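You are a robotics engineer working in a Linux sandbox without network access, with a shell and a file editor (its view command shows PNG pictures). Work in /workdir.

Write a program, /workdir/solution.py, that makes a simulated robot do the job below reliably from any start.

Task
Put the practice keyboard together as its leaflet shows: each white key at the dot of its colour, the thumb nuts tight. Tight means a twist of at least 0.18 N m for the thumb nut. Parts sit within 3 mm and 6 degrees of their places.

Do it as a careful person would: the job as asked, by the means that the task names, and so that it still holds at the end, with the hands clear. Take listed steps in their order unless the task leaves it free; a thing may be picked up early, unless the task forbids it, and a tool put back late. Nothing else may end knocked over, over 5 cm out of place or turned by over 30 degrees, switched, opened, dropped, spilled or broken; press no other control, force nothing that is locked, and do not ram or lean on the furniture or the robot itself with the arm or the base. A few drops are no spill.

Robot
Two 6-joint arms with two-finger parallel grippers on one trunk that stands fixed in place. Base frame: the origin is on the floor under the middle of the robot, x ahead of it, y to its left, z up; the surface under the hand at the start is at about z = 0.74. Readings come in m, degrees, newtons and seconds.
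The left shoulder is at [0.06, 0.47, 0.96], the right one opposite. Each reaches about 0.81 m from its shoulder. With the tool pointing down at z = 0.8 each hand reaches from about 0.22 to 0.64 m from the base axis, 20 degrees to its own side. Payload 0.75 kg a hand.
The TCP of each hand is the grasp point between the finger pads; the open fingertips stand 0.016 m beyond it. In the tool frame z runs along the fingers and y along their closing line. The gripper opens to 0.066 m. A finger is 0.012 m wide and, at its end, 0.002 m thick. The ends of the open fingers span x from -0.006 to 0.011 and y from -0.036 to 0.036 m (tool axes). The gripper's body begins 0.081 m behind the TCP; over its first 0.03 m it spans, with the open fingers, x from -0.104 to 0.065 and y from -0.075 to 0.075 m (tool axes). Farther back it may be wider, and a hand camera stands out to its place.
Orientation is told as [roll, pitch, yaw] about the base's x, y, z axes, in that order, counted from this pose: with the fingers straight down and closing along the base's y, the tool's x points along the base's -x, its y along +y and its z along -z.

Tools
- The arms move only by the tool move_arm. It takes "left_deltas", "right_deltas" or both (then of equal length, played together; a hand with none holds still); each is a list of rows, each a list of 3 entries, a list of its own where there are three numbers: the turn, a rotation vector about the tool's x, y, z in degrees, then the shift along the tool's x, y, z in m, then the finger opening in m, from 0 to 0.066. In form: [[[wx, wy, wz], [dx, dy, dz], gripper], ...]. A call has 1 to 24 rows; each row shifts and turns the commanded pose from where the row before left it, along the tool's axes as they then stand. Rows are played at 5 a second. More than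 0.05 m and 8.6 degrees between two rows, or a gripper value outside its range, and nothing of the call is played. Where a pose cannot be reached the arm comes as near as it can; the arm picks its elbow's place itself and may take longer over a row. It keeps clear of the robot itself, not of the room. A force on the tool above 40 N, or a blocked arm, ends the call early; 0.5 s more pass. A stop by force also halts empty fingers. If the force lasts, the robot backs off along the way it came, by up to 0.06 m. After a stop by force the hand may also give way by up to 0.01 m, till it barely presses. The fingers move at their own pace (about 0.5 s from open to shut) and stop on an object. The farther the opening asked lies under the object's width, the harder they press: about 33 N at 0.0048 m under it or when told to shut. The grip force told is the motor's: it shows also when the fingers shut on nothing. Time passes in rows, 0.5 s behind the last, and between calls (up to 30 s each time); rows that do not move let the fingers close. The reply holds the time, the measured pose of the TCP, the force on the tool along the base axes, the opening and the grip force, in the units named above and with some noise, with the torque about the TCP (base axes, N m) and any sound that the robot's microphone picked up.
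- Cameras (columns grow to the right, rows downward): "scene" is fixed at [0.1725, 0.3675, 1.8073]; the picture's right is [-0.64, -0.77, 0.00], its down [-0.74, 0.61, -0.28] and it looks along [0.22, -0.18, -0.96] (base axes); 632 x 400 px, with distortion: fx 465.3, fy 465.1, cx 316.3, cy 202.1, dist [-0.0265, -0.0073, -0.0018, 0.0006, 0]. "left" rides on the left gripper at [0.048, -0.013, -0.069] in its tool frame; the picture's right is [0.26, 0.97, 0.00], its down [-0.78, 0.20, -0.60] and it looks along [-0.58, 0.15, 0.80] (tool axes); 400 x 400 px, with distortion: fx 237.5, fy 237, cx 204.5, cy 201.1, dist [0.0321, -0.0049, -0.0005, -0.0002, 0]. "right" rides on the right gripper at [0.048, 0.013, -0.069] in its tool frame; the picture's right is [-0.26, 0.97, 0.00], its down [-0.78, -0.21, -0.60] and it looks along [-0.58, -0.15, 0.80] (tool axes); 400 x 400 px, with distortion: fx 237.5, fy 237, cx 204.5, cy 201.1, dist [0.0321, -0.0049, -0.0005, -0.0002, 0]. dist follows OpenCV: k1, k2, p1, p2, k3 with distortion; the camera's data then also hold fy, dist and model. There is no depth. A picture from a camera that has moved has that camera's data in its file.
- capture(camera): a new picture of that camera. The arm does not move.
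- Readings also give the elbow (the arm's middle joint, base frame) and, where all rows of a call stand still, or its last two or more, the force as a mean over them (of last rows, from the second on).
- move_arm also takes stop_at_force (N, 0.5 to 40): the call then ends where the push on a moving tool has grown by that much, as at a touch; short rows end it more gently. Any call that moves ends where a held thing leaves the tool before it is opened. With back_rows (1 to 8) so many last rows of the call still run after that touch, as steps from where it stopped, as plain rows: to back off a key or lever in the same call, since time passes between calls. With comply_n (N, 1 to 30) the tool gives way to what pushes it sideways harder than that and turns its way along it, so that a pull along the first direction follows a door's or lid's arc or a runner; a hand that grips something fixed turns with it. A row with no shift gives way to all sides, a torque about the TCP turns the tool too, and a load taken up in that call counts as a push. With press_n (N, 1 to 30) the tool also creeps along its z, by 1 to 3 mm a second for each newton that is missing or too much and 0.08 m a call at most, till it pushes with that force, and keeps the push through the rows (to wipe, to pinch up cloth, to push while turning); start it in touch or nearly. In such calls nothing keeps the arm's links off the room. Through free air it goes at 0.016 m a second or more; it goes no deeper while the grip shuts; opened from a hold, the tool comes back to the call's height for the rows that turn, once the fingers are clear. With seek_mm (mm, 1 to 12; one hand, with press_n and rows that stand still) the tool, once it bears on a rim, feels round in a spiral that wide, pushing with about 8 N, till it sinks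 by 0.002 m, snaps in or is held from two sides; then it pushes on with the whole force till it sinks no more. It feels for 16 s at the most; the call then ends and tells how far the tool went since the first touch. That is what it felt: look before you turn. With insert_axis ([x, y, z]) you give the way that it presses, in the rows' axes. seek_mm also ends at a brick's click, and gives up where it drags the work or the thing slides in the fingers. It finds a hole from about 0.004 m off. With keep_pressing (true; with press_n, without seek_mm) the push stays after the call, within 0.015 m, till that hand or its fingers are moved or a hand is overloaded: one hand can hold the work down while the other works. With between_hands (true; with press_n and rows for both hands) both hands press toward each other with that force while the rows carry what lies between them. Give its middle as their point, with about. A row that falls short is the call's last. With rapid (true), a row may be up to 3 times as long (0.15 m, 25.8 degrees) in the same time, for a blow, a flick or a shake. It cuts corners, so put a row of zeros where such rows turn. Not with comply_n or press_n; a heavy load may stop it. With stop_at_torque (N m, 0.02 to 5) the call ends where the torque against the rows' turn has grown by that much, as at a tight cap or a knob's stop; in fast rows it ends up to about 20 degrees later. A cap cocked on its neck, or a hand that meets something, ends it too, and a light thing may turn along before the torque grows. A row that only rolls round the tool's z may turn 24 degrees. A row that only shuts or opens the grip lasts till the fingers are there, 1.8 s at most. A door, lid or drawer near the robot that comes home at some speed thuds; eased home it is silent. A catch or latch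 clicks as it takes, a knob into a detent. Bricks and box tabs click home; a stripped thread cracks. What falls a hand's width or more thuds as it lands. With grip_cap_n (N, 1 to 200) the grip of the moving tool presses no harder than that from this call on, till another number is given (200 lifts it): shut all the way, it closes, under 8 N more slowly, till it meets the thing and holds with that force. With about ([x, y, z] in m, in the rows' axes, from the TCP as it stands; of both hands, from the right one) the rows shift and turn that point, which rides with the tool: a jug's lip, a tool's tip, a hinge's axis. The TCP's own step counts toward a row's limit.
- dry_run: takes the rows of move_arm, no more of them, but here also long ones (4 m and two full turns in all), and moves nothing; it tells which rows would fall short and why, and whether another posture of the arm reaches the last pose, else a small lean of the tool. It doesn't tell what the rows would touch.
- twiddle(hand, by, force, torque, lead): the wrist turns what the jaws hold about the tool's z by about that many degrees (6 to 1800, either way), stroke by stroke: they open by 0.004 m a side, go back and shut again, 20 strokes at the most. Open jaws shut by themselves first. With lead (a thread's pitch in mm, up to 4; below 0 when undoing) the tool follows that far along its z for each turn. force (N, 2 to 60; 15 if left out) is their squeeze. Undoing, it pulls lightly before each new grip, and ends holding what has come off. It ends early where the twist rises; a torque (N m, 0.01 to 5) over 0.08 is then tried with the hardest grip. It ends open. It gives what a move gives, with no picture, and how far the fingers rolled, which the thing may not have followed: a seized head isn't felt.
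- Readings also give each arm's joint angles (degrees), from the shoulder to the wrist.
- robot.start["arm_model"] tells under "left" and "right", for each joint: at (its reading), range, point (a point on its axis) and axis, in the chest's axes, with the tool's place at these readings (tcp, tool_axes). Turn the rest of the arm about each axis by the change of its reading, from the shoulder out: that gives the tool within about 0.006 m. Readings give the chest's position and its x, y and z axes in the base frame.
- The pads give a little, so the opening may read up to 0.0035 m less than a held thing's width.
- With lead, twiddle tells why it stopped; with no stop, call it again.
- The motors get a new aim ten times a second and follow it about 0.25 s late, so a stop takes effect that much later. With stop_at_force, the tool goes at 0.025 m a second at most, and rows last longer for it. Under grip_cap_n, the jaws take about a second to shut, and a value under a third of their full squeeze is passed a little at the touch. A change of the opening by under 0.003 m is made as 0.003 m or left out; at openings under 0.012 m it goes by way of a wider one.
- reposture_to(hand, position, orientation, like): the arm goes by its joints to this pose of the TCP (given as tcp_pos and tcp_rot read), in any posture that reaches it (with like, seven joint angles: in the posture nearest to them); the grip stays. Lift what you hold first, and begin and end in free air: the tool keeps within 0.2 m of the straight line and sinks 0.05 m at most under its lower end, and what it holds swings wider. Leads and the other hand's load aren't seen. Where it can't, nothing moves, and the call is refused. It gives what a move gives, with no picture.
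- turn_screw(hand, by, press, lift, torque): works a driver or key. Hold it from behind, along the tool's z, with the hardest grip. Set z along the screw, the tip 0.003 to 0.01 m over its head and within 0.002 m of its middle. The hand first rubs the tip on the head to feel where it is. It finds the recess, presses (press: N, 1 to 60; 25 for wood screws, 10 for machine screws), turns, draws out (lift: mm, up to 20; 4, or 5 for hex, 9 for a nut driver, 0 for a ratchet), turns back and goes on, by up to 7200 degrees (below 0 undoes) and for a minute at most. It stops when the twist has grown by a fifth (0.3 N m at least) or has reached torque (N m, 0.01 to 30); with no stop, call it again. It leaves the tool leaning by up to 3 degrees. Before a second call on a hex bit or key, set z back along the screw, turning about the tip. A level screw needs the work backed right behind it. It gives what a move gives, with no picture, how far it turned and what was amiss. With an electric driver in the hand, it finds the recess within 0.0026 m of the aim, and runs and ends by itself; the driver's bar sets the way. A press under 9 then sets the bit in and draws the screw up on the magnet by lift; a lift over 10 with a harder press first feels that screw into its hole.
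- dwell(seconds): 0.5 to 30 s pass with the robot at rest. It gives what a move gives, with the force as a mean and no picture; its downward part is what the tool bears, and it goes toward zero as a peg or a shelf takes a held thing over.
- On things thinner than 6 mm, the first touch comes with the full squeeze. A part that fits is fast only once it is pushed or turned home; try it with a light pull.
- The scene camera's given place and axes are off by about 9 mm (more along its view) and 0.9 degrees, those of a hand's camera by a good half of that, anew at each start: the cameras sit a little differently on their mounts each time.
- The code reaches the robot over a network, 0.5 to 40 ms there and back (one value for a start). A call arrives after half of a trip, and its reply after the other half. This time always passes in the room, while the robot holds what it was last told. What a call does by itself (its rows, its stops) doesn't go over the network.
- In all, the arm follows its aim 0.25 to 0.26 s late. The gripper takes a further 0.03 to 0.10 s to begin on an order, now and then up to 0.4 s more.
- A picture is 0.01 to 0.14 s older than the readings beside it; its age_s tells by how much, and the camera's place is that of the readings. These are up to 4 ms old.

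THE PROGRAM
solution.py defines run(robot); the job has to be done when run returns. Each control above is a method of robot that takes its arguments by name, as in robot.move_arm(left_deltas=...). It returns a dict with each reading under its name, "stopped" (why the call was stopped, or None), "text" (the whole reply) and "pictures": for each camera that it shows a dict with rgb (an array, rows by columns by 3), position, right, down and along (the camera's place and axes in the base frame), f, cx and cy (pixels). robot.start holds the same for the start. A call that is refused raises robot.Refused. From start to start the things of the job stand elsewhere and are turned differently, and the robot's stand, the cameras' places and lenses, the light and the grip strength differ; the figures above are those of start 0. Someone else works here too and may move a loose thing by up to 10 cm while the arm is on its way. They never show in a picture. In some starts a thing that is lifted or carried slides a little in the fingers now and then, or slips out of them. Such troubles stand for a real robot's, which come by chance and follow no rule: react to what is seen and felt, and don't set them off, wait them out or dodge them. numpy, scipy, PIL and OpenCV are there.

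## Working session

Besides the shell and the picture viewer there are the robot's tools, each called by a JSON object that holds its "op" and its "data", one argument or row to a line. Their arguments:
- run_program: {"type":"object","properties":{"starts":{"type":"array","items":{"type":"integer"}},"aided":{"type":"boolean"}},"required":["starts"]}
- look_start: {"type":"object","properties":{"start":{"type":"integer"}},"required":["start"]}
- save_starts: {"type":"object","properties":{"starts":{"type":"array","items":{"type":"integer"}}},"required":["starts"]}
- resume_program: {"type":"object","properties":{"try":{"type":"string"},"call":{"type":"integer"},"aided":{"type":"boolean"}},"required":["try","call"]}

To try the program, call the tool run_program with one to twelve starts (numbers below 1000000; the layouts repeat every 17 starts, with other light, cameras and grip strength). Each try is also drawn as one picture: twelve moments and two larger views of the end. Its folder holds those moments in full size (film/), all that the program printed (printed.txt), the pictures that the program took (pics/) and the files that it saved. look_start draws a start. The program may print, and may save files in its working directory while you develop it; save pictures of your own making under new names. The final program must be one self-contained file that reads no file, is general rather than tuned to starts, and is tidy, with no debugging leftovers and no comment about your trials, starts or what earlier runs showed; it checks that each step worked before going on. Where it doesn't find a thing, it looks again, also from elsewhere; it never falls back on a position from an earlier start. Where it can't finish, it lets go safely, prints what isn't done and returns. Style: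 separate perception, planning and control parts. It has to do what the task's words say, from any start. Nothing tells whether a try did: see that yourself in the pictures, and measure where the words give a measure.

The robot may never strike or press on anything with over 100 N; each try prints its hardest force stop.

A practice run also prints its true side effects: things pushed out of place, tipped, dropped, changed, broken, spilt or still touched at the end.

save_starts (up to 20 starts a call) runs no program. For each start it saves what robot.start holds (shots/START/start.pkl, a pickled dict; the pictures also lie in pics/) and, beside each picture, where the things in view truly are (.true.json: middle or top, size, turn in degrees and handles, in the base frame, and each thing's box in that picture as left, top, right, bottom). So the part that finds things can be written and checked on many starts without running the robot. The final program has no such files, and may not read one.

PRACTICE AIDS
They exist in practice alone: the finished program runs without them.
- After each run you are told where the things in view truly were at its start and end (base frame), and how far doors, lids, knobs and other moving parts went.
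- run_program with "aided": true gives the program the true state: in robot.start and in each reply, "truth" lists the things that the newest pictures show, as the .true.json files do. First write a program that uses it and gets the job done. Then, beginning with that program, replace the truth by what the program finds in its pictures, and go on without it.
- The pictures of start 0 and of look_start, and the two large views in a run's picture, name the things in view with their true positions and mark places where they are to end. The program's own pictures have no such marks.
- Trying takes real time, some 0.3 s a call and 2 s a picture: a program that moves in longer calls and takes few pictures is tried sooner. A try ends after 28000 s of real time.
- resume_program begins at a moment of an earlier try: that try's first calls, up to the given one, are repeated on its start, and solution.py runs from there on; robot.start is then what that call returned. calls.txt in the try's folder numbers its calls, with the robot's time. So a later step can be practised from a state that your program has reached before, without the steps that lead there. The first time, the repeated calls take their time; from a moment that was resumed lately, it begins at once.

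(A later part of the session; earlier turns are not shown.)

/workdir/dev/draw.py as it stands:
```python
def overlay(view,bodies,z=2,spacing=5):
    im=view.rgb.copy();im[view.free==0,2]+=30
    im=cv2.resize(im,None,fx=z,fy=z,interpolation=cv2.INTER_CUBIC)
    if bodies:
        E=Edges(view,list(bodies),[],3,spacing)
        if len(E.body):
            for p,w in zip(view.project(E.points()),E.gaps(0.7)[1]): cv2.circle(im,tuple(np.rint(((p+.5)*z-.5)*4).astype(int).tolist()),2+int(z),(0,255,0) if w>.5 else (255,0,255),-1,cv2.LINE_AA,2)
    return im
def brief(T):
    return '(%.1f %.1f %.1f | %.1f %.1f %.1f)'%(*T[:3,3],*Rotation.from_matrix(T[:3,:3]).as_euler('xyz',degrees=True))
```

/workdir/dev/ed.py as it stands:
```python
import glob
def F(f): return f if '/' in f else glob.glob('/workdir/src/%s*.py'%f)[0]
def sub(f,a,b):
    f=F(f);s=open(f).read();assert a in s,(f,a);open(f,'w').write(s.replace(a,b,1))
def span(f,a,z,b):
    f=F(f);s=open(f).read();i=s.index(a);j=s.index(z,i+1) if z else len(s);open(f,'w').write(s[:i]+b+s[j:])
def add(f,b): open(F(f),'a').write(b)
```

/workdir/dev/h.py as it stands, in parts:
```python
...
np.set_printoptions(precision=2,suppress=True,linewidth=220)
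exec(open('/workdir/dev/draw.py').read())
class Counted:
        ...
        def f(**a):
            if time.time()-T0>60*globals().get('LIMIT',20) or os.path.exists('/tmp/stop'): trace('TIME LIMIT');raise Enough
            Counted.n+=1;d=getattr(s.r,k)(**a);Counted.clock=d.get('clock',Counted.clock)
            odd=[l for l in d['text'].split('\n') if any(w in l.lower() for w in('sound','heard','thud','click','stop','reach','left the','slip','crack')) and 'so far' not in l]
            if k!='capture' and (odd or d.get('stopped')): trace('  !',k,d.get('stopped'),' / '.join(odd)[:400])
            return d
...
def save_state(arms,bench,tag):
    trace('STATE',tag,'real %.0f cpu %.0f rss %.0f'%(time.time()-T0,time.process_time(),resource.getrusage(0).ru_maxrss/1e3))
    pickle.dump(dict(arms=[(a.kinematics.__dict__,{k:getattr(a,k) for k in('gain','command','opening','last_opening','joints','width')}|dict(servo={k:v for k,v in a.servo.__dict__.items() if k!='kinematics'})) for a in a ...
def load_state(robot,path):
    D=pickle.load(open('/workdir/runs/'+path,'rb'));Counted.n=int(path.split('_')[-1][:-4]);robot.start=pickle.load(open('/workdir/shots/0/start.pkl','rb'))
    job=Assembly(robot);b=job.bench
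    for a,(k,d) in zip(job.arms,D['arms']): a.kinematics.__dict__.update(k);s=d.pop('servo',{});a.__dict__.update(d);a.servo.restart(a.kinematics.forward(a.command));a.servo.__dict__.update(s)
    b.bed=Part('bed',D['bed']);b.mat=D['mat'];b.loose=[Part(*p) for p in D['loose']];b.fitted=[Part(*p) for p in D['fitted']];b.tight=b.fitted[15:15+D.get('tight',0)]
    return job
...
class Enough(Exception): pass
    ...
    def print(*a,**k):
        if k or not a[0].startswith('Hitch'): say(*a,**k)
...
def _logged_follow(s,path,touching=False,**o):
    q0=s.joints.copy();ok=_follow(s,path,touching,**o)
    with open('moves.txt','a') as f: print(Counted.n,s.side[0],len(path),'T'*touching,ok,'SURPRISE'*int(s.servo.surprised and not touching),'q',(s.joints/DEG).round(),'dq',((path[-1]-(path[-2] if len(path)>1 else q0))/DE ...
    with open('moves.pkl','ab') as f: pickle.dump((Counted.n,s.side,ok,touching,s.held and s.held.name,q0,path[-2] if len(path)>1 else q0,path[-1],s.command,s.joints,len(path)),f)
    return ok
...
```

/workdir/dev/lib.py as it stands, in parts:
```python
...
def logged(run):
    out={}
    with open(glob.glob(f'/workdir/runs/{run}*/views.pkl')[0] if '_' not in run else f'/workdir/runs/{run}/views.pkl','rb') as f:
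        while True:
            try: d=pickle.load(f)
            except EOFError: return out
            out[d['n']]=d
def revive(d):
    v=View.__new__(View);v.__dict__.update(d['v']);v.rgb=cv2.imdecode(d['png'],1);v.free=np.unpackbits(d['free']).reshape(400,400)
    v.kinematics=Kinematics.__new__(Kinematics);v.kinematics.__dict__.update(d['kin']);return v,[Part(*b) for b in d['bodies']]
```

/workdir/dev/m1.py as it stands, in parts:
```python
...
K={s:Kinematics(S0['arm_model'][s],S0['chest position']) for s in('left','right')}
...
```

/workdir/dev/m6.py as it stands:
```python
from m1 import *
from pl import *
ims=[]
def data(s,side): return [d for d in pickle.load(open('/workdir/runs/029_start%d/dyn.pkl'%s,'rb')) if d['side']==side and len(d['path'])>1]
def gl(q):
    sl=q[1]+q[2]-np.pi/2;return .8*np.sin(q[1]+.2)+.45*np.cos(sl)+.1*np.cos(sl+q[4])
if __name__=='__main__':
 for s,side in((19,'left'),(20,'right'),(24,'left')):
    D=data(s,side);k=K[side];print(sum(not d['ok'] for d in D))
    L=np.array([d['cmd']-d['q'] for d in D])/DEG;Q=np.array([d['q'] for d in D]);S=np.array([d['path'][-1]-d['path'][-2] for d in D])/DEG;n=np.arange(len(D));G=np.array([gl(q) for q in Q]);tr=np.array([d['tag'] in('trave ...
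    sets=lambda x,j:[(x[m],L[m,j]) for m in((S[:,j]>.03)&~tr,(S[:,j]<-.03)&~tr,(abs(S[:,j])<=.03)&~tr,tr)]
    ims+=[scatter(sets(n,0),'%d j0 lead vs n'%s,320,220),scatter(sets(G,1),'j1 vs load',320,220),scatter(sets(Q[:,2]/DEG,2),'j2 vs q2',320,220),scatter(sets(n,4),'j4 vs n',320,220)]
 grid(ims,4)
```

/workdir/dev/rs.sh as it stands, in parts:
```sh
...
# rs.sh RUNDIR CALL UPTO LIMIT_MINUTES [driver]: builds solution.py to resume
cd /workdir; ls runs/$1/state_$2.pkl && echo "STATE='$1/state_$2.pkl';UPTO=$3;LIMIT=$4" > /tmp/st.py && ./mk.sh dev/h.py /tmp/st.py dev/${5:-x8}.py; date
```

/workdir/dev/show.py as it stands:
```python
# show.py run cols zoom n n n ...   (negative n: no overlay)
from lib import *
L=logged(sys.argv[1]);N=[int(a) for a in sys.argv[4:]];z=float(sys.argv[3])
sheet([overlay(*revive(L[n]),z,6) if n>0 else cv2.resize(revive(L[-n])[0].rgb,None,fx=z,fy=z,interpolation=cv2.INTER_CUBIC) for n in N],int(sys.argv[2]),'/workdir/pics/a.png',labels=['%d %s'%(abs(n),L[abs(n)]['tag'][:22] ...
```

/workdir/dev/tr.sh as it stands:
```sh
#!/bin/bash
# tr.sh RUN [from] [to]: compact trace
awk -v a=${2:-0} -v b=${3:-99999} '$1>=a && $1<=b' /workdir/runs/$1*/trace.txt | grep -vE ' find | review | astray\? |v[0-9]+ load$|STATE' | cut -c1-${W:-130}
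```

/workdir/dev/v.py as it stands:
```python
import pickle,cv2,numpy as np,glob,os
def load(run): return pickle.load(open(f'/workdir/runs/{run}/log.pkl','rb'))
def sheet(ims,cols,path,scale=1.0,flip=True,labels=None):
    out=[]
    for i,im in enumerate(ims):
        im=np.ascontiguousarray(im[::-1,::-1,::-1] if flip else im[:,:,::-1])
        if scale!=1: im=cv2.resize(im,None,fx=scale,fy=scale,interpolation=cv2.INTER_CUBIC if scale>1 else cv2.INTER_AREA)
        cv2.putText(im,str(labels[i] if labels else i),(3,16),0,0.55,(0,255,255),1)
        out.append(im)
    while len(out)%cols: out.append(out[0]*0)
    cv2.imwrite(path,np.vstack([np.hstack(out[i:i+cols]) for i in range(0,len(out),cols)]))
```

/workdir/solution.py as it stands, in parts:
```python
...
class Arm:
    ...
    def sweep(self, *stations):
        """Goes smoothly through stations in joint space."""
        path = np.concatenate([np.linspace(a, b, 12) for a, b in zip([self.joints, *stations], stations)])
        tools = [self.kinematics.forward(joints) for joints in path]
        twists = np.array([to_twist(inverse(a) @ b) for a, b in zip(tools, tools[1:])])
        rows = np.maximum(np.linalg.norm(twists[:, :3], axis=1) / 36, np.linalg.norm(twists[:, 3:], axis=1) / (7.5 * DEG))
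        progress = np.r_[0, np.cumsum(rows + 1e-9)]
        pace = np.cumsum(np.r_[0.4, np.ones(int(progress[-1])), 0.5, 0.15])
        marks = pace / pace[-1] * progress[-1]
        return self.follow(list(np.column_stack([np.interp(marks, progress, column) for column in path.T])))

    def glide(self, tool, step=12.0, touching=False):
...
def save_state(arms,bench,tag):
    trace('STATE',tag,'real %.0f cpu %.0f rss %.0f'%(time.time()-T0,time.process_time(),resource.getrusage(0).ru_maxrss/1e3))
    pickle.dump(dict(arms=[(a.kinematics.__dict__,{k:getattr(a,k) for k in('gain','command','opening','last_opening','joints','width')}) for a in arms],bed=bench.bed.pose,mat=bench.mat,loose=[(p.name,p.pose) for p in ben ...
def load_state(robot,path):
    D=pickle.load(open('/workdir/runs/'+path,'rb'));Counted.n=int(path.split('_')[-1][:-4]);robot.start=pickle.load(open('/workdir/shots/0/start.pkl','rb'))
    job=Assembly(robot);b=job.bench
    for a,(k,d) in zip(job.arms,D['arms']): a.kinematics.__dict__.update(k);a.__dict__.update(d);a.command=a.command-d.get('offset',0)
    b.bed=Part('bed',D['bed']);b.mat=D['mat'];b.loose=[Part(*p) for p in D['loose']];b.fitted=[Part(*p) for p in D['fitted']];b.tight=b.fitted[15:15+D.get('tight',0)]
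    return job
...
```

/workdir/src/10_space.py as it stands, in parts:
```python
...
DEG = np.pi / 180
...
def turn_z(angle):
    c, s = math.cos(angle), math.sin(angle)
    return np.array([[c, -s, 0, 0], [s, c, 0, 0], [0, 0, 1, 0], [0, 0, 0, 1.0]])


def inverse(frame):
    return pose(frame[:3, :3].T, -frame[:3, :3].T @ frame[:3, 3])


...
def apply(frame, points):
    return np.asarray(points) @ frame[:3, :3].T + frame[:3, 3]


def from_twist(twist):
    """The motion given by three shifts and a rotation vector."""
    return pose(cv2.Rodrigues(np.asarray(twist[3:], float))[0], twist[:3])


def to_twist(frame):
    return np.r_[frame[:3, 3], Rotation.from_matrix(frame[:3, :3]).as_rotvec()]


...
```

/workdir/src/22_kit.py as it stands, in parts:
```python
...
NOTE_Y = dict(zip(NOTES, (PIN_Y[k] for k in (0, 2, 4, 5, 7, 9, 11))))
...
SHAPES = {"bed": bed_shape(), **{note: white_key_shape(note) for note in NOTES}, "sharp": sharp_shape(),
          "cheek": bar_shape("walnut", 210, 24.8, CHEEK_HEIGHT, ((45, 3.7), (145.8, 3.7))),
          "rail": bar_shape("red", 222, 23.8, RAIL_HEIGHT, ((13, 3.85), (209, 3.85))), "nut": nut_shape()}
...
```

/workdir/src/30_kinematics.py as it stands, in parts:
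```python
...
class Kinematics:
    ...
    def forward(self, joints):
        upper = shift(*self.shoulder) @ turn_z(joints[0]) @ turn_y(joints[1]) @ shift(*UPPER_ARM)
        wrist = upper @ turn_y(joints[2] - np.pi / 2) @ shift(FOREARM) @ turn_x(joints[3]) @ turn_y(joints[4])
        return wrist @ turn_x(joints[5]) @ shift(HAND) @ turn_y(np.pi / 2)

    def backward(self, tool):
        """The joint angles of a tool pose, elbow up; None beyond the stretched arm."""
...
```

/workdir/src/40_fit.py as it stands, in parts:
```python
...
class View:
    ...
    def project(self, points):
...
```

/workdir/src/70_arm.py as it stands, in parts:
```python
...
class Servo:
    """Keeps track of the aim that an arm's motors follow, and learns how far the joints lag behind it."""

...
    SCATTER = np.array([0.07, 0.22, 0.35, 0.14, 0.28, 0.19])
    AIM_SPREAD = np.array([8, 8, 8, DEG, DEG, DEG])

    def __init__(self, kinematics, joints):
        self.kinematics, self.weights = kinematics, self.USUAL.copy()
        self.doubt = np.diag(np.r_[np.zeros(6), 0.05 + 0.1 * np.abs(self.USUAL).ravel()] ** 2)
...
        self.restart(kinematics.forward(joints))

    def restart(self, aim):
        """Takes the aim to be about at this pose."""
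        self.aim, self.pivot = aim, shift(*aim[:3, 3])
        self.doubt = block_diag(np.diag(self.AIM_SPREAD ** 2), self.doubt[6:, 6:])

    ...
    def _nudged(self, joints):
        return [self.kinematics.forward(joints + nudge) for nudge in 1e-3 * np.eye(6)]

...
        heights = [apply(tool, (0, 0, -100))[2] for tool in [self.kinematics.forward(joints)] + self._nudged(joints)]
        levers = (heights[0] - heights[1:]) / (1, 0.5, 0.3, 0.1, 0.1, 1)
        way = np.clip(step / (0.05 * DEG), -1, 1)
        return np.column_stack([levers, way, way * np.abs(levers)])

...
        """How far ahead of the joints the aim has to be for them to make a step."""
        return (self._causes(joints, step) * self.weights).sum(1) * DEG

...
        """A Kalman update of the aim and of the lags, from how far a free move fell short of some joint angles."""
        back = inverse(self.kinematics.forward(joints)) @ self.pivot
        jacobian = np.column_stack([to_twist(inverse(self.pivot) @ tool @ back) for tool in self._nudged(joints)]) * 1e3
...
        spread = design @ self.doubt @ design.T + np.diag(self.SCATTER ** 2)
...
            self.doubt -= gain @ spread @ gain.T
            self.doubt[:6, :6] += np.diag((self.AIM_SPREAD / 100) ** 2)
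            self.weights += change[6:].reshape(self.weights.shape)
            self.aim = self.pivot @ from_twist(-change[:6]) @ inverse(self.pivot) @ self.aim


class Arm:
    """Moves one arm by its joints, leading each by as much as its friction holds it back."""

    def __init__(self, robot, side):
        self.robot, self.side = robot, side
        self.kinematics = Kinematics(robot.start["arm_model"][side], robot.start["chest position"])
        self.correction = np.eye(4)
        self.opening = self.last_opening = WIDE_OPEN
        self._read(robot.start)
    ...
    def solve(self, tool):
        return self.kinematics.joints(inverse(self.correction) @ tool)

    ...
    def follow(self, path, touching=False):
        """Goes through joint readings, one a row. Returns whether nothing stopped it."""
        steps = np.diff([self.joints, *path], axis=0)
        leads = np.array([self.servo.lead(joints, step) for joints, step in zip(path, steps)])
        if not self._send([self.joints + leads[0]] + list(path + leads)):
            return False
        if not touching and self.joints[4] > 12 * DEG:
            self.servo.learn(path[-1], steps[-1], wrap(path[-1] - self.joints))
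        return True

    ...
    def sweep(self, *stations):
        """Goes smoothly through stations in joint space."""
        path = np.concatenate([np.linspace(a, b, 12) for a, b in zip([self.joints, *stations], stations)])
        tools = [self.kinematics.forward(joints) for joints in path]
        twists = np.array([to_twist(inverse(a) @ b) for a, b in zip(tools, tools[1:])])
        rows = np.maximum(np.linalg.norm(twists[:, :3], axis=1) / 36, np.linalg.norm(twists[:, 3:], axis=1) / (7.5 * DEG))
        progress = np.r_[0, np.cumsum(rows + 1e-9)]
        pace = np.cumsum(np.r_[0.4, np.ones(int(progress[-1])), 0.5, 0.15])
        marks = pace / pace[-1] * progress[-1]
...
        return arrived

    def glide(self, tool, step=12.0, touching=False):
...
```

```bash
cd /workdir && cat > /tmp/e2.py <<'E'
import sys;sys.path.insert(0,'/workdir/dev')
from ed import *
span('70',"    # A joint's usual lag",'    SCATTER','''    # Each joint's usual lag in degrees: by the arm's weight, by friction, and by friction under that weight.
    USUAL = np.array([(0, 0.16, 0), (-1.51, 0.33, 0.85), (-0.26, 0.36, 0), (-0.39, 0.14, 0), (-0.16, 0.2, 0), (0, 0.18, 0)])
''')
sub('70','def _causes(self, joints, step, load):','def _causes(self, joints, step):')
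sub('70',', load * levers])','])')
sub('70','def lead(self, joints, step, load):','def lead(self, joints, step):')
sub('70','self._causes(joints, step, load) * self.weights','self._causes(joints, step) * self.weights')
span('70','    def learn(','class Arm','''    def learn(self, joints, step, miss):
        """A Kalman update of the aim and of the lags, from how far a free move fell short of some joint angles."""
        back = inverse(self.kinematics.forward(joints)) @ self.pivot
        jacobian = np.column_stack([to_twist(inverse(self.pivot) @ tool @ back) for tool in self._nudged(joints)]) * 1e3
        design = np.hstack([np.linalg.pinv(jacobian) / DEG, block_diag(*self._causes(joints, step))])
        spread = design @ self.doubt @ design.T + np.diag(self.SCATTER ** 2)
        self.surprised = miss @ np.linalg.solve(spread, miss) > 45 * DEG ** 2
        if not self.surprised:
            gain = np.linalg.solve(spread, design @ self.doubt).T
            change = gain @ miss / DEG
            self.doubt -= gain @ spread @ gain.T
            self.doubt[:6, :6] += np.diag((self.AIM_SPREAD / 100) ** 2)
            self.weights += change[6:].reshape(self.weights.shape)
            self.aim = self.pivot @ from_twist(-change[:6]) @ inverse(self.pivot) @ self.aim


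''')
sub('70','        self.aim = self.pivot = None\n','        self.aim, self.pivot, self.surprised = None, None, False\n')
sub('70','''        load = np.prod(self.held.shape.size) / np.prod(SHAPES["cheek"].size) if self.held else 0.0\n''','')
sub('70','self.servo.lead(joints, step, load)','self.servo.lead(joints, step)')
sub('70','steps[-1], load, wrap','steps[-1], wrap')
sub('70','''        return self.follow(list(np.column_stack([np.interp(marks, progress, column) for column in path.T])))
''','''        arrived = self.follow(list(np.column_stack([np.interp(marks, progress, column) for column in path.T])))
        if self.servo.surprised:
            self.servo.restart(self.servo.aim)
        return arrived
''')
sub('dev/h.py',"for k in('gain','command','opening','last_opening','joints','width')})","for k in('gain','command','opening','last_opening','joints','width')}|dict(servo={k:v for k,v in a.servo.__dict__.items() if k!='kinematics'}))")
sub('dev/h.py',"a.kinematics.__dict__.update(k);a.__dict__.update(d);a.command=a.command-d.get('offset',0)","a.kinematics.__dict__.update(k);s=d.pop('servo',{});a.__dict__.update(d);a.servo.restart(a.kinematics.forward(a.command));a.servo.__dict__.update(s)")
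sub('dev/h.py',"'T'*touching,ok,","'T'*touching,ok,'SURPRISE'*int(s.servo.surprised and not touching),")
E
python3 /tmp/e2.py
cd dev; cat > m11.py <<'E'
from m6 import *
for s in(19,20,24):
  for side in('left','right'):
    D=[d for d in pickle.load(open('/workdir/runs/029_start%d/dyn.pkl'%s,'rb')) if d['side']==side];k=K[side];S=Servo(k,D[0]['q0']);old=S.aim.copy();E=[];sur=0
    for d in D:
        new=k.forward(d['cmd']);S.aim=S.aim@inverse(old)@new;old=new
        step=d['path'][-1]-(d['path'][-2] if len(d['path'])>1 else d['q0']);c=k.backward(S.aim)
        if c is None: continue
        p=c-S.lead(d['path'][-1],step);E.append(np.r_[turn_z(-p[0])[:3,:3]@((k.forward(p)-k.forward(d['q']))@(0,0,16,1))[:3],p[2]/DEG]);S.learn(p,step,p-d['q']);sur+=S.surprised
    E=np.array(E);m=E[:,3]>55;m[:10]=0;f=E[:,3]<55;f[:10]=0;print(s,side,len(E),sur,'first',np.linalg.norm(E[:4,:3],axis=1),'near',np.sqrt((E[m,:3]**2).mean(0)),'far',np.sqrt((E[f,:3]**2).mean(0)),S.weights[1])
t=time.time();[S.lead(p,step) for _ in range(100)];print((time.time()-t)*10,'ms')
E
python3 m11.py; cat ../src/45_find.py
```

```text
19 left 200 2 first [5.1  2.55 2.6  2.25] near [0.84 0.51 1.2 ] far [0.8  0.63 2.37] [-1.5   0.4   0.87]
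19 right 200 1 first [4.47 1.   1.91 1.33] near [0.7  0.58 0.99] far [1.08 0.56 4.08] [-1.5   0.3   0.83]
20 left 201 1 first [3.69 3.17 1.59 2.26] near [0.71 0.6  0.97] far [0.8  0.59 3.35] [-1.55  0.37  0.82]
20 right 200 1 first [5.56 1.83 0.84 1.12] near [0.69 0.43 0.98] far [0.87 0.63 2.24] [-1.5   0.33  0.89]
24 left 200 2 first [4.23 2.34 1.8  1.14] near [0.87 0.71 0.99] far [0.89 0.83 2.57] [-1.43  0.31  0.77]
24 right 200 0 first [4.52 0.69 0.88 1.87] near [0.86 0.61 1.31] far [0.8  0.72 2.9 ] [-1.59  0.33  0.87]
0.2820396423339844 ms

# ======================================================================
# Perception: finding the kit's things in pictures
# ======================================================================

# Patches (material, span in x, span in y) by which each kind of thing shows from above; "-" marks an absent material.
MARKS = {
    "bed": [[("felt", (-70, -50), (-76, 76)), ("felt", (97, 109), (-76, 76)), ("walnut", (-38, 0), (-90, 90)),
             ("walnut", (-96, -82), (-100, 100)), ("walnut", (-74, -58), (91, 104)),
             ("walnut", (-74, -58), (-104, -91)), ("-walnut", (-150, -134), (-100, 100))]],
    "key": [[("white", (70, 101), (-3, 3)), ("white", (30, 70), (-3, 3)), ("maple", (109, 140), (-3, 3)),
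             ("maple", (140, 188), (-3, 3)), ("-white", (58, 100), (12, 15)), ("-white", (58, 100), (-15, -12))],
            [("white", (28, 40), (-4, 4)), ("white", (3, 28), (-4, 4)), ("maple", (50, 120), (-3, 3)),
             ("maple", (120, 205), (-3, 3)), ("-white", (5, 40), (17, 21)), ("-white", (5, 40), (-21, -17))]],
    "sharp": [[("black", (32, 52), (-3, 3)), ("black", (6, 32), (-3, 3)), ("maple", (64, 95), (-3, 3)),
               ("maple", (95, 150), (-3, 3)), ("-white", (-20, -5), (-3, 3))]],
    "cheek": [[("walnut", (70, 140), (-9, 9)), ("walnut", (3, 70), (-9, 9)), ("walnut", (140, 207), (-9, 9)),
               ("-walnut", (-24, -12), (-9, 9)), ("-walnut", (222, 234), (-9, 9))]],
    "rail": [[("red", (74, 148), (-8, 8)), ("red", (3, 74), (-8, 8)), ("red", (148, 219), (-8, 8)),
              ("-red", (3, 219), (21, 25)), ("-red", (3, 219), (-25, -21))]],
    "nut": [[("brass", (-8, 8), (-8, 8)), ("-white", (-16, 16), (-16, 16)), ("-brass", (20, 26), (-16, 16)),
             ("-brass", (-26, -20), (-16, 16))]],
}
SURFACES = ("anything", "mat", "walnut", "maple", "white", "black", "felt", "red", "brass")
LIKELY, SURE = 0.52, 0.68


def surface_odds(view):
    """For each pixel, how likely it shows each of SURFACES."""
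    tints = tint(cv2.GaussianBlur(view.rgb * view.gain, (0, 0), 0.8))
    odds = [(1 + tint_misfit(tints, np.array(material), np.array(0.15)) / 8) ** -5.5 / float(TINT_SPREAD[material].prod())
            for material in map(MATERIAL.get, SURFACES)]
    return np.stack(odds, 2) / sum(odds)[:, :, None]


class TopView:
    """Pictures laid on a level plane: for each of SURFACES, how likely each cell shows it."""

    CELL, CORNER, CELLS = 2.0, np.array([120.0, -720.0]), (330, 760)

    def __init__(self, views, height, known=()):
        self.height = height
        cells = np.indices(self.CELLS).transpose(1, 2, 0) * self.CELL + self.CORNER
        points = np.dstack([cells, np.full(self.CELLS, height)])
        total, self.seen = np.zeros(self.CELLS + (len(SURFACES),), np.float32), np.zeros(self.CELLS, np.float32)
        for view in views:
            free = view.free.copy()
            for part in known:
                for low, high in zip(part.shape.low, part.shape.high):
                    view.blank(free, apply(part.pose, list(itertools.product(*zip(low, high)))), 1)
            pixels = view.project(points).astype(np.float32)
            steepness = np.maximum(unit(view.pose[:3, 3] - points)[..., 2] - 0.3, 0)
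            weight = (cv2.remap(free, pixels, None, cv2.INTER_NEAREST) * steepness ** 8).astype(np.float32)
            total += weight[..., None] * cv2.remap(surface_odds(view), pixels, None, cv2.INTER_NEAREST)
            self.seen += weight
        self.odds = dict(zip(SURFACES, (total / (self.seen[..., None] + 1e-12)).transpose(2, 0, 1).copy()))
        self.seen = self.seen > 1e-10

    def read(self, layer, places):
        cells = ((places - self.CORNER) / self.CELL).astype(np.float32)
        return cv2.remap(layer, cells[..., 1], cells[..., 0], cv2.INTER_LINEAR)

    def match(self, marks, count, prior=lambda places: np.ones(len(places))):
        """The level frames at which these marks fit best, with their scores."""
        material, x, y = marks[0]
        anchor = np.array([sum(x), sum(y), 0]) / 2
        reach = np.mean([min(x[0] for _, x, _ in marks), max(x[1] for _, x, _ in marks)])
        strength = cv2.blur(self.odds[material], (3, 3))
        seeds = np.argwhere((strength > 0.35) & (np.indices(self.CELLS).sum(0) % 2 == 0)) * self.CELL + self.CORNER
        seeds = seeds[prior(seeds) > 0]
        layers = {name: np.where(self.seen, self.odds[name.strip("-")], np.float32(0.25)) for name, _, _ in marks}
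        found = []
        for angle in np.arange(0, 360, 4) * DEG:
            turn = turn_z(angle) @ shift(*-anchor)
            places = seeds[::1 + len(seeds) // 8000]
            score = prior(places + apply(turn, (reach, 0, 0))[:2]) ** len(marks)
            places, score = places[score > 0], score[score > 0]
            for name, x, y in marks[::-1]:
                if len(places):
                    probes = apply(turn, box_skin((x, y, (0, 0)), 3 + max(x[1] - x[0], y[1] - y[0]) / 12))[:, :2]
                    share = self.read(layers[name], places[:, None] + probes).mean(1)
                    share = 1 - share if name[0] == "-" else share
                    places, score = places[share > 0.15], (score * share)[share > 0.15]
            found += [(score[k] ** (1 / len(marks)), shift(*places[k]) @ turn) for k in np.argsort(-score)[:300]]
        best = []
        found.sort(key=lambda entry: -entry[0])
        while found and len(best) < count and found[0][0] > 0.4:
            best.append(found[0])
            apart = inverse(found[0][1] @ shift(*anchor)) @ np.array([frame for _, frame in found]) @ shift(*anchor)
            same = (np.abs(apart[:, 0, 3]) < 45) & (np.abs(apart[:, 1, 3]) < 11) & (apart[:, 0, 0] > 0.9)
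            same |= np.hypot(apart[:, 0, 3], apart[:, 1, 3]) < 13
            found = [entry for entry, drop in zip(found, same) if not drop]
        return best


def pooled(supports):
    count = sum(support.count for support in supports)
    return Support(sum(support.share * support.count for support in supports) / max(count, 1), count)


def lock(view, bodies, doubt, attempts):
    """Sets a view's place by known bodies, from up to `doubt` mm off. Returns whether that worked."""
    start, jitter = view.pose, np.random.default_rng(0)
    focus = start @ shift(z=np.clip(np.linalg.norm(bodies[0].middle - start[:3, 3]), 120, 280))
    for attempt in range(attempts):
        freedom = Freedom([view], focus, [2 * doubt] * 3 + [doubt / 2] * 3)
        freedom.move(jitter.normal(size=6) * freedom.spread / 4 * min(attempt, 1))
        reaches = [reach for reach in (20, 10, 5, 3) if reach <= 2 * doubt]
        support = pooled(fit_edges([view], bodies, [freedom], reaches=reaches, spacing=8).values())
        if support.count > 130 and support.share > 0.7:
            return True
        view.pose = start
        if support.count < 100:
            break
    return False


def find_bed(view, level):
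    """The bed as a roughly placed view shows it, with the view's place set to suit; None if it doesn't show it."""
    for _, frame in TopView([view], level + BED_TOP).match(MARKS["bed"][0], 2):
        bed = Part("bed", shift(z=level) @ frame)
        if lock(view, [bed], 12, 5):
            return bed
    return None


def calibrate(views, landmarks, reach=3):
    """Fits the arms' errors, and the places of things that lie flat, to views that are locked on those things."""
    outlines = [Edges(view, landmarks, [], reach, 9) for view in views]
    freedoms = [Calibration(kinematics, views) for kinematics in {view.kinematics for view in views}]
    freedoms += [resting([part], 30, 5, lift=0.05, tilt=0.005) for part in landmarks]
    freedoms += [Freedom(landmarks, np.eye(4), (1e-3, 1e-3, 2, 1e-4, 1e-4, 1e-4))]
    for width in np.array([0.5, 0.5, 0.3, 0.2]) * reach:
        improve([edges for edges in outlines if len(edges.body)], freedoms + [slack(view, 0.7, 0.2) for view in views], width)


def colour_excess(views, bed):
    """By what factor each colour channel shows the bed's felt and wood too strongly."""
    excess = []
    for material, x, z in (("felt", (-68, -52), 19.5), ("walnut", (-30, -14), BED_TOP)):
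        points = apply(bed.pose, box_skin((x, (-76, 76), (z, z)), 8))
        tints = [tint(view.colours(view.project(points)[None]))[0, view.shows(view.project(points))] for view in views]
        excess.append(np.median(np.vstack(tints + [LOOKS[material][:3]]), 0) - LOOKS[material][:3])
    _, red, blue = np.mean(excess, 0)
    return np.exp(excess[0][0] + np.array([red, 0, blue]) - (red + blue) / 3)


def colour_agreement(views, part, others):
    """How well the pictures' colours suit a part at its pose, from 0 to 1. Each of its materials counts alike."""
    shape, ring = part.shape, np.array([(math.cos(k * np.pi / 4), math.sin(k * np.pi / 4)) for k in range(8)])
    probes = []
    for low, high, material in zip(shape.low, shape.high, shape.material):
        across = 0.5 + ring * (0.1 if material == MATERIAL["hole"] else 0.38)
        probes += [low + (high - low) * (*place, z) for place in across for z in (0, 0.5, 1)]
    scores, materials = [], []
    for view in views:
        pixels = view.project(apply(part.pose, probes))
        _, shade, body, solid, _, material = first_hits(view, [part] + list(others), pixels)
        misfit = tint_misfit(tint(view.colours(pixels[None])[0]), material, shade)
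        keep = view.shows(pixels) & (body == 0) & (solid == np.arange(len(probes)) // 24)
        scores.append(1 / (1 + (misfit[keep] / 7) ** 2))
        materials.append(material[keep])
    scores, materials = np.concatenate(scores), np.concatenate(materials)
    return np.mean([scores[materials == k].mean() for k in set(materials)] or [0.0])


def lying(shape, quarters):
    """A part's pose over the level frame on which it lies, rolled about its length by so many quarter turns."""
    roll = turn_x(quarters * np.pi / 2) @ shift(z=-shape.high[0, 2] / 2)
    return shift(z=-apply(roll, shape.corners)[:, 2].min()) @ roll


def end_for_end(shape):
    return shift(shape.middle[0]) @ turn_z(np.pi) @ shift(-shape.middle[0])


def clearest_views(views, part, count, least=0.12):
    """The views that show most of a part, and most steeply."""
    spine = apply(part.pose, part.shape.middle + np.linspace(-0.55, 0.55, 12)[:, None] * (part.shape.size[0], 0, 0))
    merits = [(view.shows(view.project(spine)) * unit(view.pose[:3, 3] - spine)[:, 2] ** 2).mean() for view in views]
    return [views[k] for k in np.argsort(merits)[::-1][:count] if merits[k] > least]


def rate(views, part, others, reaches, freedom):
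    """Fits a part to pictures, and rates from 0 to 1 how well it then explains them."""
    places = [view.pose for view in views]
    near = [other for other in others if np.linalg.norm(other.middle - part.middle) < 190]
    freedoms = [freedom] + [Freedom([view], view.pose, (0.7, 0.7, 0.7, 0.15, 0.15, 0.15)) for view in views]
    support = fit_edges(views, [part], freedoms, near, reaches, spacing=3 if part.kind == "nut" else 6)[part]
    rating = support.share * support.count / (support.count + 4) * math.sqrt(colour_agreement(views, part, near))
    for view, place in zip(views, places):
        view.pose = place
    return rating * (1.0 if part.pose[2, 2] > 0.8 else 0.9)


def identify(views, names, frame, others):
    """Which of these like things lies at a level frame, and how: flat, on another of its sides or propped up. (rating, part)"""
    sample = Part("re" if names[0] in NOTES and len(names) > 1 else names[0], frame)
    views, rated, middle = clearest_views(views, sample, 3), [(0.0, None)], shift(*sample.shape.middle)
    sides = {"nut": (2,), "cheek": (1,), "rail": (1,)}.get(sample.kind, (1, -1, 2))
    level = [shift(y=aside) for aside in (0, 4, -4)] + [lying(sample.shape, quarters) for quarters in sides]
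    propped = [shift(z=4) @ middle @ turn_x(roll * DEG) @ inverse(middle) for roll in (0, 18, -18)]
    for start, flat in [(start, True) for start in level] + [(start, False) for start in propped] if views else ():
        part = Part(sample.name, frame @ start)
        if rate(views, part, others, (9, 5), resting([part], 15, 6, *((1.5, 0.1) if flat else (9, 4)))) < 0.25:
            continue
        turns = [np.eye(4)] + [end_for_end(part.shape)] * (part.kind == "cheek")
        variants = [Part(name, part.pose @ turn) for name in names for turn in turns]
        variants.sort(key=lambda variant: -colour_agreement(views, variant, []))
        for variant in variants[:3 if quarter_turns(start) else 1]:
            if flat:
                lowered = Part(variant.name, shift(z=frame[2, 3] - variant.lowest) @ variant.pose)
                rated.append((rate(views, lowered, others, (5, 3), resting([lowered], 8, 4)), lowered))
            freedom = resting([variant], 8, 4, *((3, 0.6) if flat else (6, 3)))
            rated.append((rate(views, variant, others, (5, 3), freedom) - 0.04, variant))
        if max(rating for rating, _ in rated) > SURE:
            break
    return max(rated, key=lambda entry: entry[0])


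def overlap(part, other):
    """Whether two things would fill the same room."""
    spine = part.shape.middle * (1, 0, 0.7) + np.linspace(-0.45, 0.45, 20)[:, None] * (part.shape.size[0], 0, 0)
    return (other.shape.gaps(apply(inverse(other.pose) @ part.pose, spine)) < 1.5).mean() > 0.2


def find_parts(views, bench, lift=0.0):
    """Adds to the bench those of its missing parts that the views show, lying `lift` over the mat or the table."""
    top = TopView(views, bench.level + lift + 16, [] if lift else bench.things) if bench.missing() else None
    for kind in ("key", "sharp", "cheek", "rail", "nut"):
        def wanted():
            return [name for name in bench.missing() if Part(name).kind == kind]

        matches = [match for marks in MARKS[kind] if wanted() for match in top.match(marks, 2 * len(wanted()) + 3, bench.on_offer)]
        doubtful = []
        for _, frame in sorted(matches, key=lambda match: -match[0]):
            if wanted():
                frame = shift(z=bench.floor(Part(wanted()[0], frame).middle) + lift) @ frame
                if not any(overlap(Part(wanted()[0], frame), other) for other in bench.things):
                    rating, part = identify(views, list(dict.fromkeys(wanted())), frame, bench.things)
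                    trace("find", kind, round(_, 2), round(rating, 2), part and part.name, part and brief(part.pose @ shift(*part.shape.middle)))
                    if rating > SURE:
                        bench.admit(part)
                    elif rating > LIKELY:
                        doubtful.append((rating, part))
        for _, part in sorted(doubtful, key=lambda entry: -entry[0]):
            bench.admit(part)


def review(views, bench):
    """Brings the loose parts up to date: checks those that the views should show, and looks for those that are gone."""
    doubtful = []
    for part in list(bench.loose):
        clear = clearest_views(views, part, 2, least=0.4)
        rating = rate(clear, part, bench.apart_from(part), (7, 3), resting([part], 4, 2, lift=1, tilt=0.2)) if clear else 1.0
        trace("review", part.name, round(rating, 2))
        if rating < SURE:
            bench.loose.remove(part)
            doubtful += [part] * int(rating > LIKELY)
    find_parts(views, bench)
    for part in doubtful:
        bench.admit(part)
    for lift in (10, 30, 50):
        find_parts(views, bench, lift)


def likely_slides(view, things):
    """The slides over the table by which these things, moving together, would best explain a view's colours."""
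    pixels = np.indices((32, 32)).reshape(2, -1).T / 32 * view.free.shape[::-1]
    distance, shade, *_, material = first_hits(view, things, pixels)
    surface = np.array([SURFACES.index(name) if name in SURFACES else 0 for name in LOOKS])[material]
    keep = (surface > 0) & (shade < 0.5)
    points = view.pose[:3, 3] + view.rays(pixels)[keep] * distance[keep, None]
    odds, middle, found = surface_odds(view), shift(*things[0].middle), []
    offsets = box_skin(((-126, 126), (-126, 126), (0, 0)), 7)
    for angle in range(-35, 36, 5):
        turn = middle @ turn_z(angle * DEG) @ inverse(middle)
        spots = view.project(apply(turn, points) + offsets[:, None])
        shown = view.shows(spots)
        u, v = np.rint(spots).astype(int).transpose(2, 0, 1) * shown
        scores = np.where(shown, odds[v, u, surface[keep]], 0.35).sum(1)
        found.append((scores.max(), shift(*offsets[scores.argmax()]) @ turn))
    return [slide for _, slide in sorted(found, key=lambda entry: -entry[0])[:3]]


def follow_bed(view, bench):
    """Puts the bed, with all that is fitted on it, where a view shows it. Returns whether the view does."""
    things, told = [bench.bed] + bench.fitted, view.pose
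    for slide in likely_slides(view, things) + [np.eye(4)]:
        view.pose = inverse(slide) @ told
        locked = lock(view, things, 10, 4)
        seen, view.pose = told @ inverse(view.pose) @ bench.bed.pose, told
        if locked:
            slide = shift(*seen[:2, 3], bench.level) @ turn_z(heading(seen)) @ inverse(bench.bed.pose)
            for thing in things:
                thing.pose = rigid(slide @ thing.pose)
            fit_edges([view], things, [slack(view), resting(things, 5, 2, 1e-3, 1e-4)], spacing=7)
            return True
    return False


def misfit(part, seat):
    """How far a part's middle is from where it would be in a seat. The play of a hole along the part counts less."""
    middle = shift(*part.shape.middle)
    return np.linalg.norm((inverse(seat @ middle) @ part.pose @ middle)[:3, 3] * (0.6, 1, 1))
```

```bash
cd /workdir && grep -h " seated " runs/028_start*/trace.txt | cut -d' ' -f3- | tr -s ' ' | tr '\n' ';' | cut -c1-5200; python3 dev/show.py 028_start19 4 1 104 -104 105 -105
```

```text
v16 seated 0.73 (0.6 0.1 0.6 | 1.5 0.2 0.2);v33 seated 0.69 (0.5 -0.5 -0.2 | -0.6 0.3 -0.3);v44 seated 0.60 (-0.4 -0.6 1.5 | 1.4 -0.5 -0.8);v63 seated 0.68 (-0.5 -0.2 0.6 | 2.2 -0.3 -1.1);v74 seated 0.62 (0.2 -1.0 0.5 | -1.8 0.1 -0.1);v87 seated 0.59 (-0.1 0.0 1.0 | 1.3 -0.1 0.1);v104 seated 0.64 (-0.8 -0.1 6.3 | -2.6 -4.1 0.5);v105 seated 0.62 (-0.3 -0.2 7.2 | -2.7 -4.8 1.1);v106 seated 0.70 (0.5 -0.3 1.4 | -1.1 -0.1 0.6);v22 seated 0.73 (0.5 0.4 0.1 | 2.4 0.2 0.1);v35 seated 0.70 (-0.6 -0.0 0.2 | 1.4 0.1 -0.2);v48 seated 0.58 (-0.4 -0.3 0.2 | 2.6 0.3 -0.5);v65 seated 0.68 (0.1 -0.3 0.2 | 0.8 -0.1 -0.6);v155 seated 0.63 (0.4 -0.3 0.7 | 1.7 0.0 0.1);v169 seated 0.78 (-0.2 -0.5 1.0 | 1.7 0.2 0.5);v183 seated 0.78 (-0.1 0.0 1.2 | 2.1 0.4 0.5);v196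 seated 0.64 (0.1 0.3 -0.6 | 1.3 0.2 0.1);v215 seated 0.71 (0.6 -0.2 0.4 | -0.4 -0.4 -0.5);v230 seated 0.73 (0.1 -0.0 0.3 | -0.3 -1.2 -0.8);v243 seated 0.76 (0.3 -0.3 0.6 | 0.2 -1.1 -0.2);v254 seated 0.75 (0.2 0.1 0.7 | -1.1 -1.2 0.2);v272 seated 0.75 (-0.5 -0.0 0.2 | 0.6 -0.2 -0.3);v283 seated 0.66 (0.3 -0.2 0.6 | 0.1 -0.2 0.1);v294 seated 0.81 (0.4 -0.2 -0.8 | -0.6 0.4 0.2);v13 seated 0.69 (-0.3 1.0 2.2 | 2.8 -0.8 0.3);v14 seated 0.71 (0.1 0.6 -0.0 | 1.3 0.3 0.3);v25 seated 0.65 (-0.5 0.2 2.0 | 2.9 -0.9 0.3);v36 seated 0.52 (0.6 -0.3 1.8 | 3.0 -0.6 -0.3);v47 seated 0.64 (0.2 -0.3 0.4 | 0.5 -0.1 -0.7);v58 seated 0.55 (0.2 -0.2 1.2 | 0.9 -0.0 0.1);v69 seated 0.59 (-0.9 -0.3 1.3 | 2.2 0.2 0.5);v87 seated 0.66 (0.2 0.1 0.7 | 0.6 0.4 -0.1);v121 seated 0.60 (-0.4 -0.3 0.7 | 1.8 -0.1 0.6);v132 seated 0.57 (-0.2 -0.5 4.0 | 0.1 1.3 -0.5);v133 seated 0.57 (0.5 -0.3 0.5 | 1.0 -0.1 -0.8);v148 seated 0.70 (0.5 0.2 0.1 | 2.2 -0.9 -0.6);v159 seated 0.75 (0.5 0.2 0.2 | 2.0 -1.0 -0.3);v170 seated 0.75 (0.4 0.3 0.5 | 2.2 -0.9 -0.9);v189 seated 0.53 (0.3 0.2 2.4 | -0.7 -0.8 0.1);v190 seated 0.55 (-0.1 0.6 0.1 | -0.9 0.1 0.1);v201 seated 0.75 (0.2 -0.1 0.1 | 0.0 0.0 0.1);v267 seated 0.80 (0.1 0.5 0.1 | 0.6 -0.2 0.2);v11 seated 0.70 (-0.1 0.6 0.2 | 2.9 0.3 0.2);v27 seated 0.66 (0.6 0.1 0.8 | 2.8 0.1 0.2);v106 seated 0.57 (0.0 -0.5 1.7 | 2.6 -0.7 -0.5);v119 seated 0.71 (0.5 -0.6 0.0 | 0.3 0.0 -0.2);v140 seated 0.57 (0.6 -0.5 0.1 | 1.1 0.5 -0.2);v151 seated 0.57 (0.7 -0.2 2.3 | 2.6 -0.4 0.4);v152 seated 0.59 (0.6 -0.0 2.3 | 2.7 -0.5 0.4);v153 seated 0.60 (0.7 -0.6 2.1 | -0.9 -0.1 -0.1);v169 seated 0.70 (0.5 -0.0 0.6 | -0.2 0.4 -0.3);v190 seated 0.67 (0.6 0.2 1.2 | 3.5 0.3 -0.0);v229 seated 0.71 (0.5 -0.2 0.6 | -1.5 -0.4 0.5);v249 seated 0.61 (0.3 -0.9 1.2 | 1.1 0.1 0.1);v262 seated 0.76 (0.3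 -0.5 0.8 | 0.3 -0.2 -0.4);v279 seated 0.77 (-0.6 -0.2 0.3 | -0.1 0.2 -0.1);v292 seated 0.75 (0.5 0.2 0.5 | -0.1 -1.0 -0.2);v26 seated 0.68 (0.3 1.4 7.1 | 3.1 -4.1 0.7);v27 seated 0.58 (0.6 1.1 7.2 | 2.8 -4.1 1.5);v28 seated 0.69 (0.6 1.1 7.0 | 2.7 -4.0 1.6);v47 seated 0.67 (0.2 0.4 0.3 | 1.5 0.3 0.5);v62 seated 0.67 (-0.2 -0.2 0.0 | -1.7 0.2 -0.5);v26 seated 0.79 (-0.6 0.6 1.6 | 1.3 0.4 -0.5);v37 seated 0.61 (0.2 -0.2 -0.2 | 2.1 0.3 -0.1);v48 seated 0.60 (-0.2 -0.8 0.1 | -1.2 0.0 -1.0);
```

View /workdir/pics/a.png

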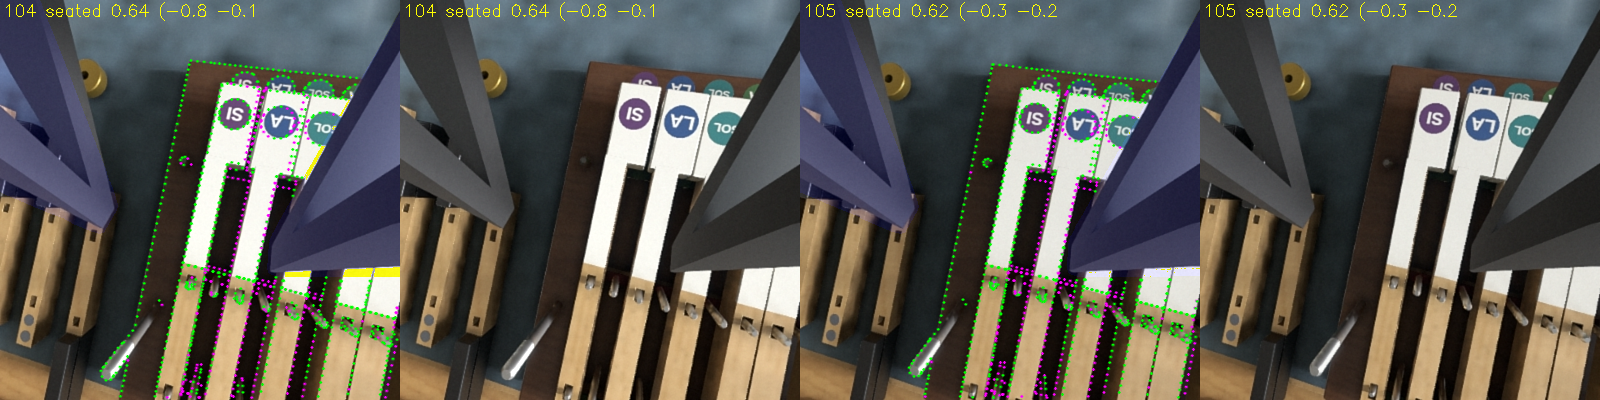

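```bash
cd /workdir && grep -nE " v2[5-9] | v3[0-6] |HITCH|astray|review|release|gripped|STEP" runs/028_start28/trace.txt | head -32 | cut -c1-130; python3 dev/show.py 028_start28 4 1 -26 -28 -29 -47
```

```text
61:71 146s review la 1.0
62:71 146s review do 1.0
63:71 146s review sol 1.0
64:71 146s review si 1.0
65:71 146s review fa 1.0
66:71 146s review re 1.0
67:71 146s review sharp 0.75
68:71 146s review sharp 0.68
69:71 146s review sharp 1.0
70:71 146s review sharp 1.0
71:71 146s review sharp 1.0
72:71 146s review cheek 1.0
73:71 146s review cheek 1.0
74:71 146s review rail 1.0
75:71 146s review nut 1.0
76:71 146s review nut 1.0
120:87 194s review la 0.76
121:87 194s review do 0.8
122:87 194s review sol 0.78
123:87 194s review si 0.78
124:87 194s review fa 0.75
125:87 194s review re 0.72
126:87 194s review sharp 1.0
127:87 194s review sharp 0.72
128:87 194s review sharp 1.0
129:87 194s review sharp 1.0
130:87 194s review sharp 0.7
131:87 194s review cheek 1.0
132:87 194s review cheek 1.0
133:87 194s review rail 0.64
134:87 194s review nut 0.68
135:87 194s review nut 1.0
```

View /workdir/pics/a.png

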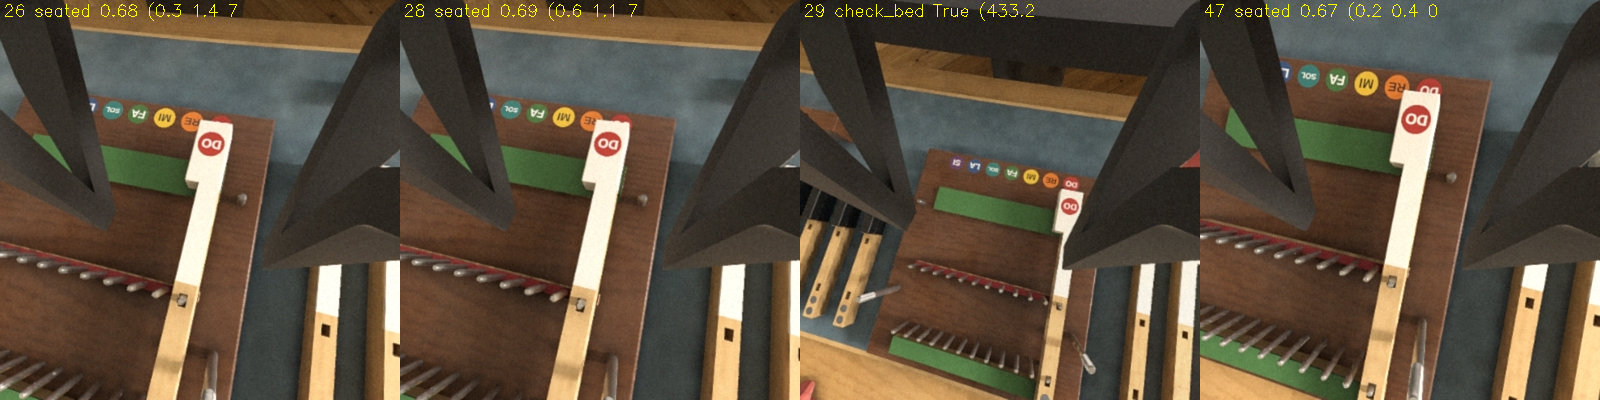

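```bash
cd /workdir && W=120 dev/tr.sh 028_start28 95 175 | grep -vE "check_place|find_missing|review|   step| load [a-z]" | head -40; cd dev; cat > t1.py <<'E'
from lib import *
L=logged('028_start28');ims=[]
for n in(26,28,29,47):
    v,B=revive(L[n]);c=v.project(apply(B[0].pose,(45,NOTE_Y['do'],45))).astype(int);im=cv2.copyMakeBorder(v.rgb,90,90,90,90,0)[c[1]:c[1]+180,c[0]+30:c[0]+150];ims.append(cv2.resize(im[::-1,::-1],None,fx=3,fy=3,interpolation=cv2.INTER_CUBIC))
cv2.imwrite('../pics/a.png',np.hstack(ims)[...,::-1])
E
python3 t1.py
```

```text
96 222s gripped 12.1 [ 0.8 -0.4  1. ] 23.0
100 228s v15 bed 0.82 498 all 0.82 498 load 0.76 286 [-0.8 -0.6  1.4  0.2  0.2  0. ]
102 229s v17 bed 0.80 291 all 0.80 291 load 0.80 283 [ 0.1 -1.5  0.7 -0.3 -0.  -0.3]
102 229s   holes [[0.8, 2.8, 2.2], [0.8, 3.6, 7.8]] [0.6, -1.8, 2.8]
110 236s v19 bed 0.81 322 all 0.81 322 load 0.72 270 [ 0.4 -1.6  0.9 -0.5 -0.1 -0.3]
110 236s   holes [[1.7, -2.6, -0.9], [1.5, -2.4, 8.9]] [-3.3, 2.1, 7.4]
112 237s v21 bed 0.79 278 all 0.79 278 load 0.74 269 [ 0.3 -0.8  1.6 -0.1 -0.2 -0.1]
112 237s   holes [[-0.0, -0.6, 3.9], [-0.0, -1.1, 11.0]] [-0.9, 0.3, -4.7]
121 250s v23 bed 0.81 254 all 0.81 254 load 0.75 269 [ 0.7 -1.3  1.  -0.5 -0.4 -0.3]
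121 250s   holes [[-0.3, 0.3, -6.5], [-0.3, 0.3, -1.2]] [-4.0, 4.4, 1.3]
124 257s v25 bed 0.78 254 all 0.78 254 load 0.75 270 [ 0.4 -1.1  1.1 -0.5 -0.3 -0.4]
124 257s   holes [[0.2, 0.6, -16.5], [0.2, 1.3, -10.4]] [-3.7, 2.5, 1.8]
126 259s release 0.5 [-0.6 -0.4  0.7]
131 266s v26 seated 0.68 (0.3 1.4 7.1 | 3.1 -4.1 0.7)
139 280s v27 seated 0.58 (0.6 1.1 7.2 | 2.8 -4.1 1.5)
147 293s v28 seated 0.69 (0.6 1.1 7.0 | 2.7 -4.0 1.6)
147 293s HITCH fit the do is not in its seat
150 298s v29 check_bed True (433.2 40.2 748.5 | 0.0 0.0 0.1)
156 306s STEP do do left True False 1.1 (70.9 0.0 21.4 | 180.0 -35.0 -0.0)
158 330s v33 part do 0.66 [-0.8 -0.8 -2. ]
164 338s gripped 12.1 [ 0.  -0.2  1.4] 23.5
168 341s v36 bed 0.83 824 all 0.83 824 load 0.82 333 [ 0.1 -0.4  0.1 -0.  -0.2  0. ]
170 343s v38 bed 0.81 770 all 0.81 770 load 0.77 330 [-0.  -0.2  0.9  0.1 -0.  -0.2]
170 343s   holes [[-0.7, 0.9, 4.0], [-0.7, 1.4, 9.8]] [0.9, -0.9, 2.3]
```

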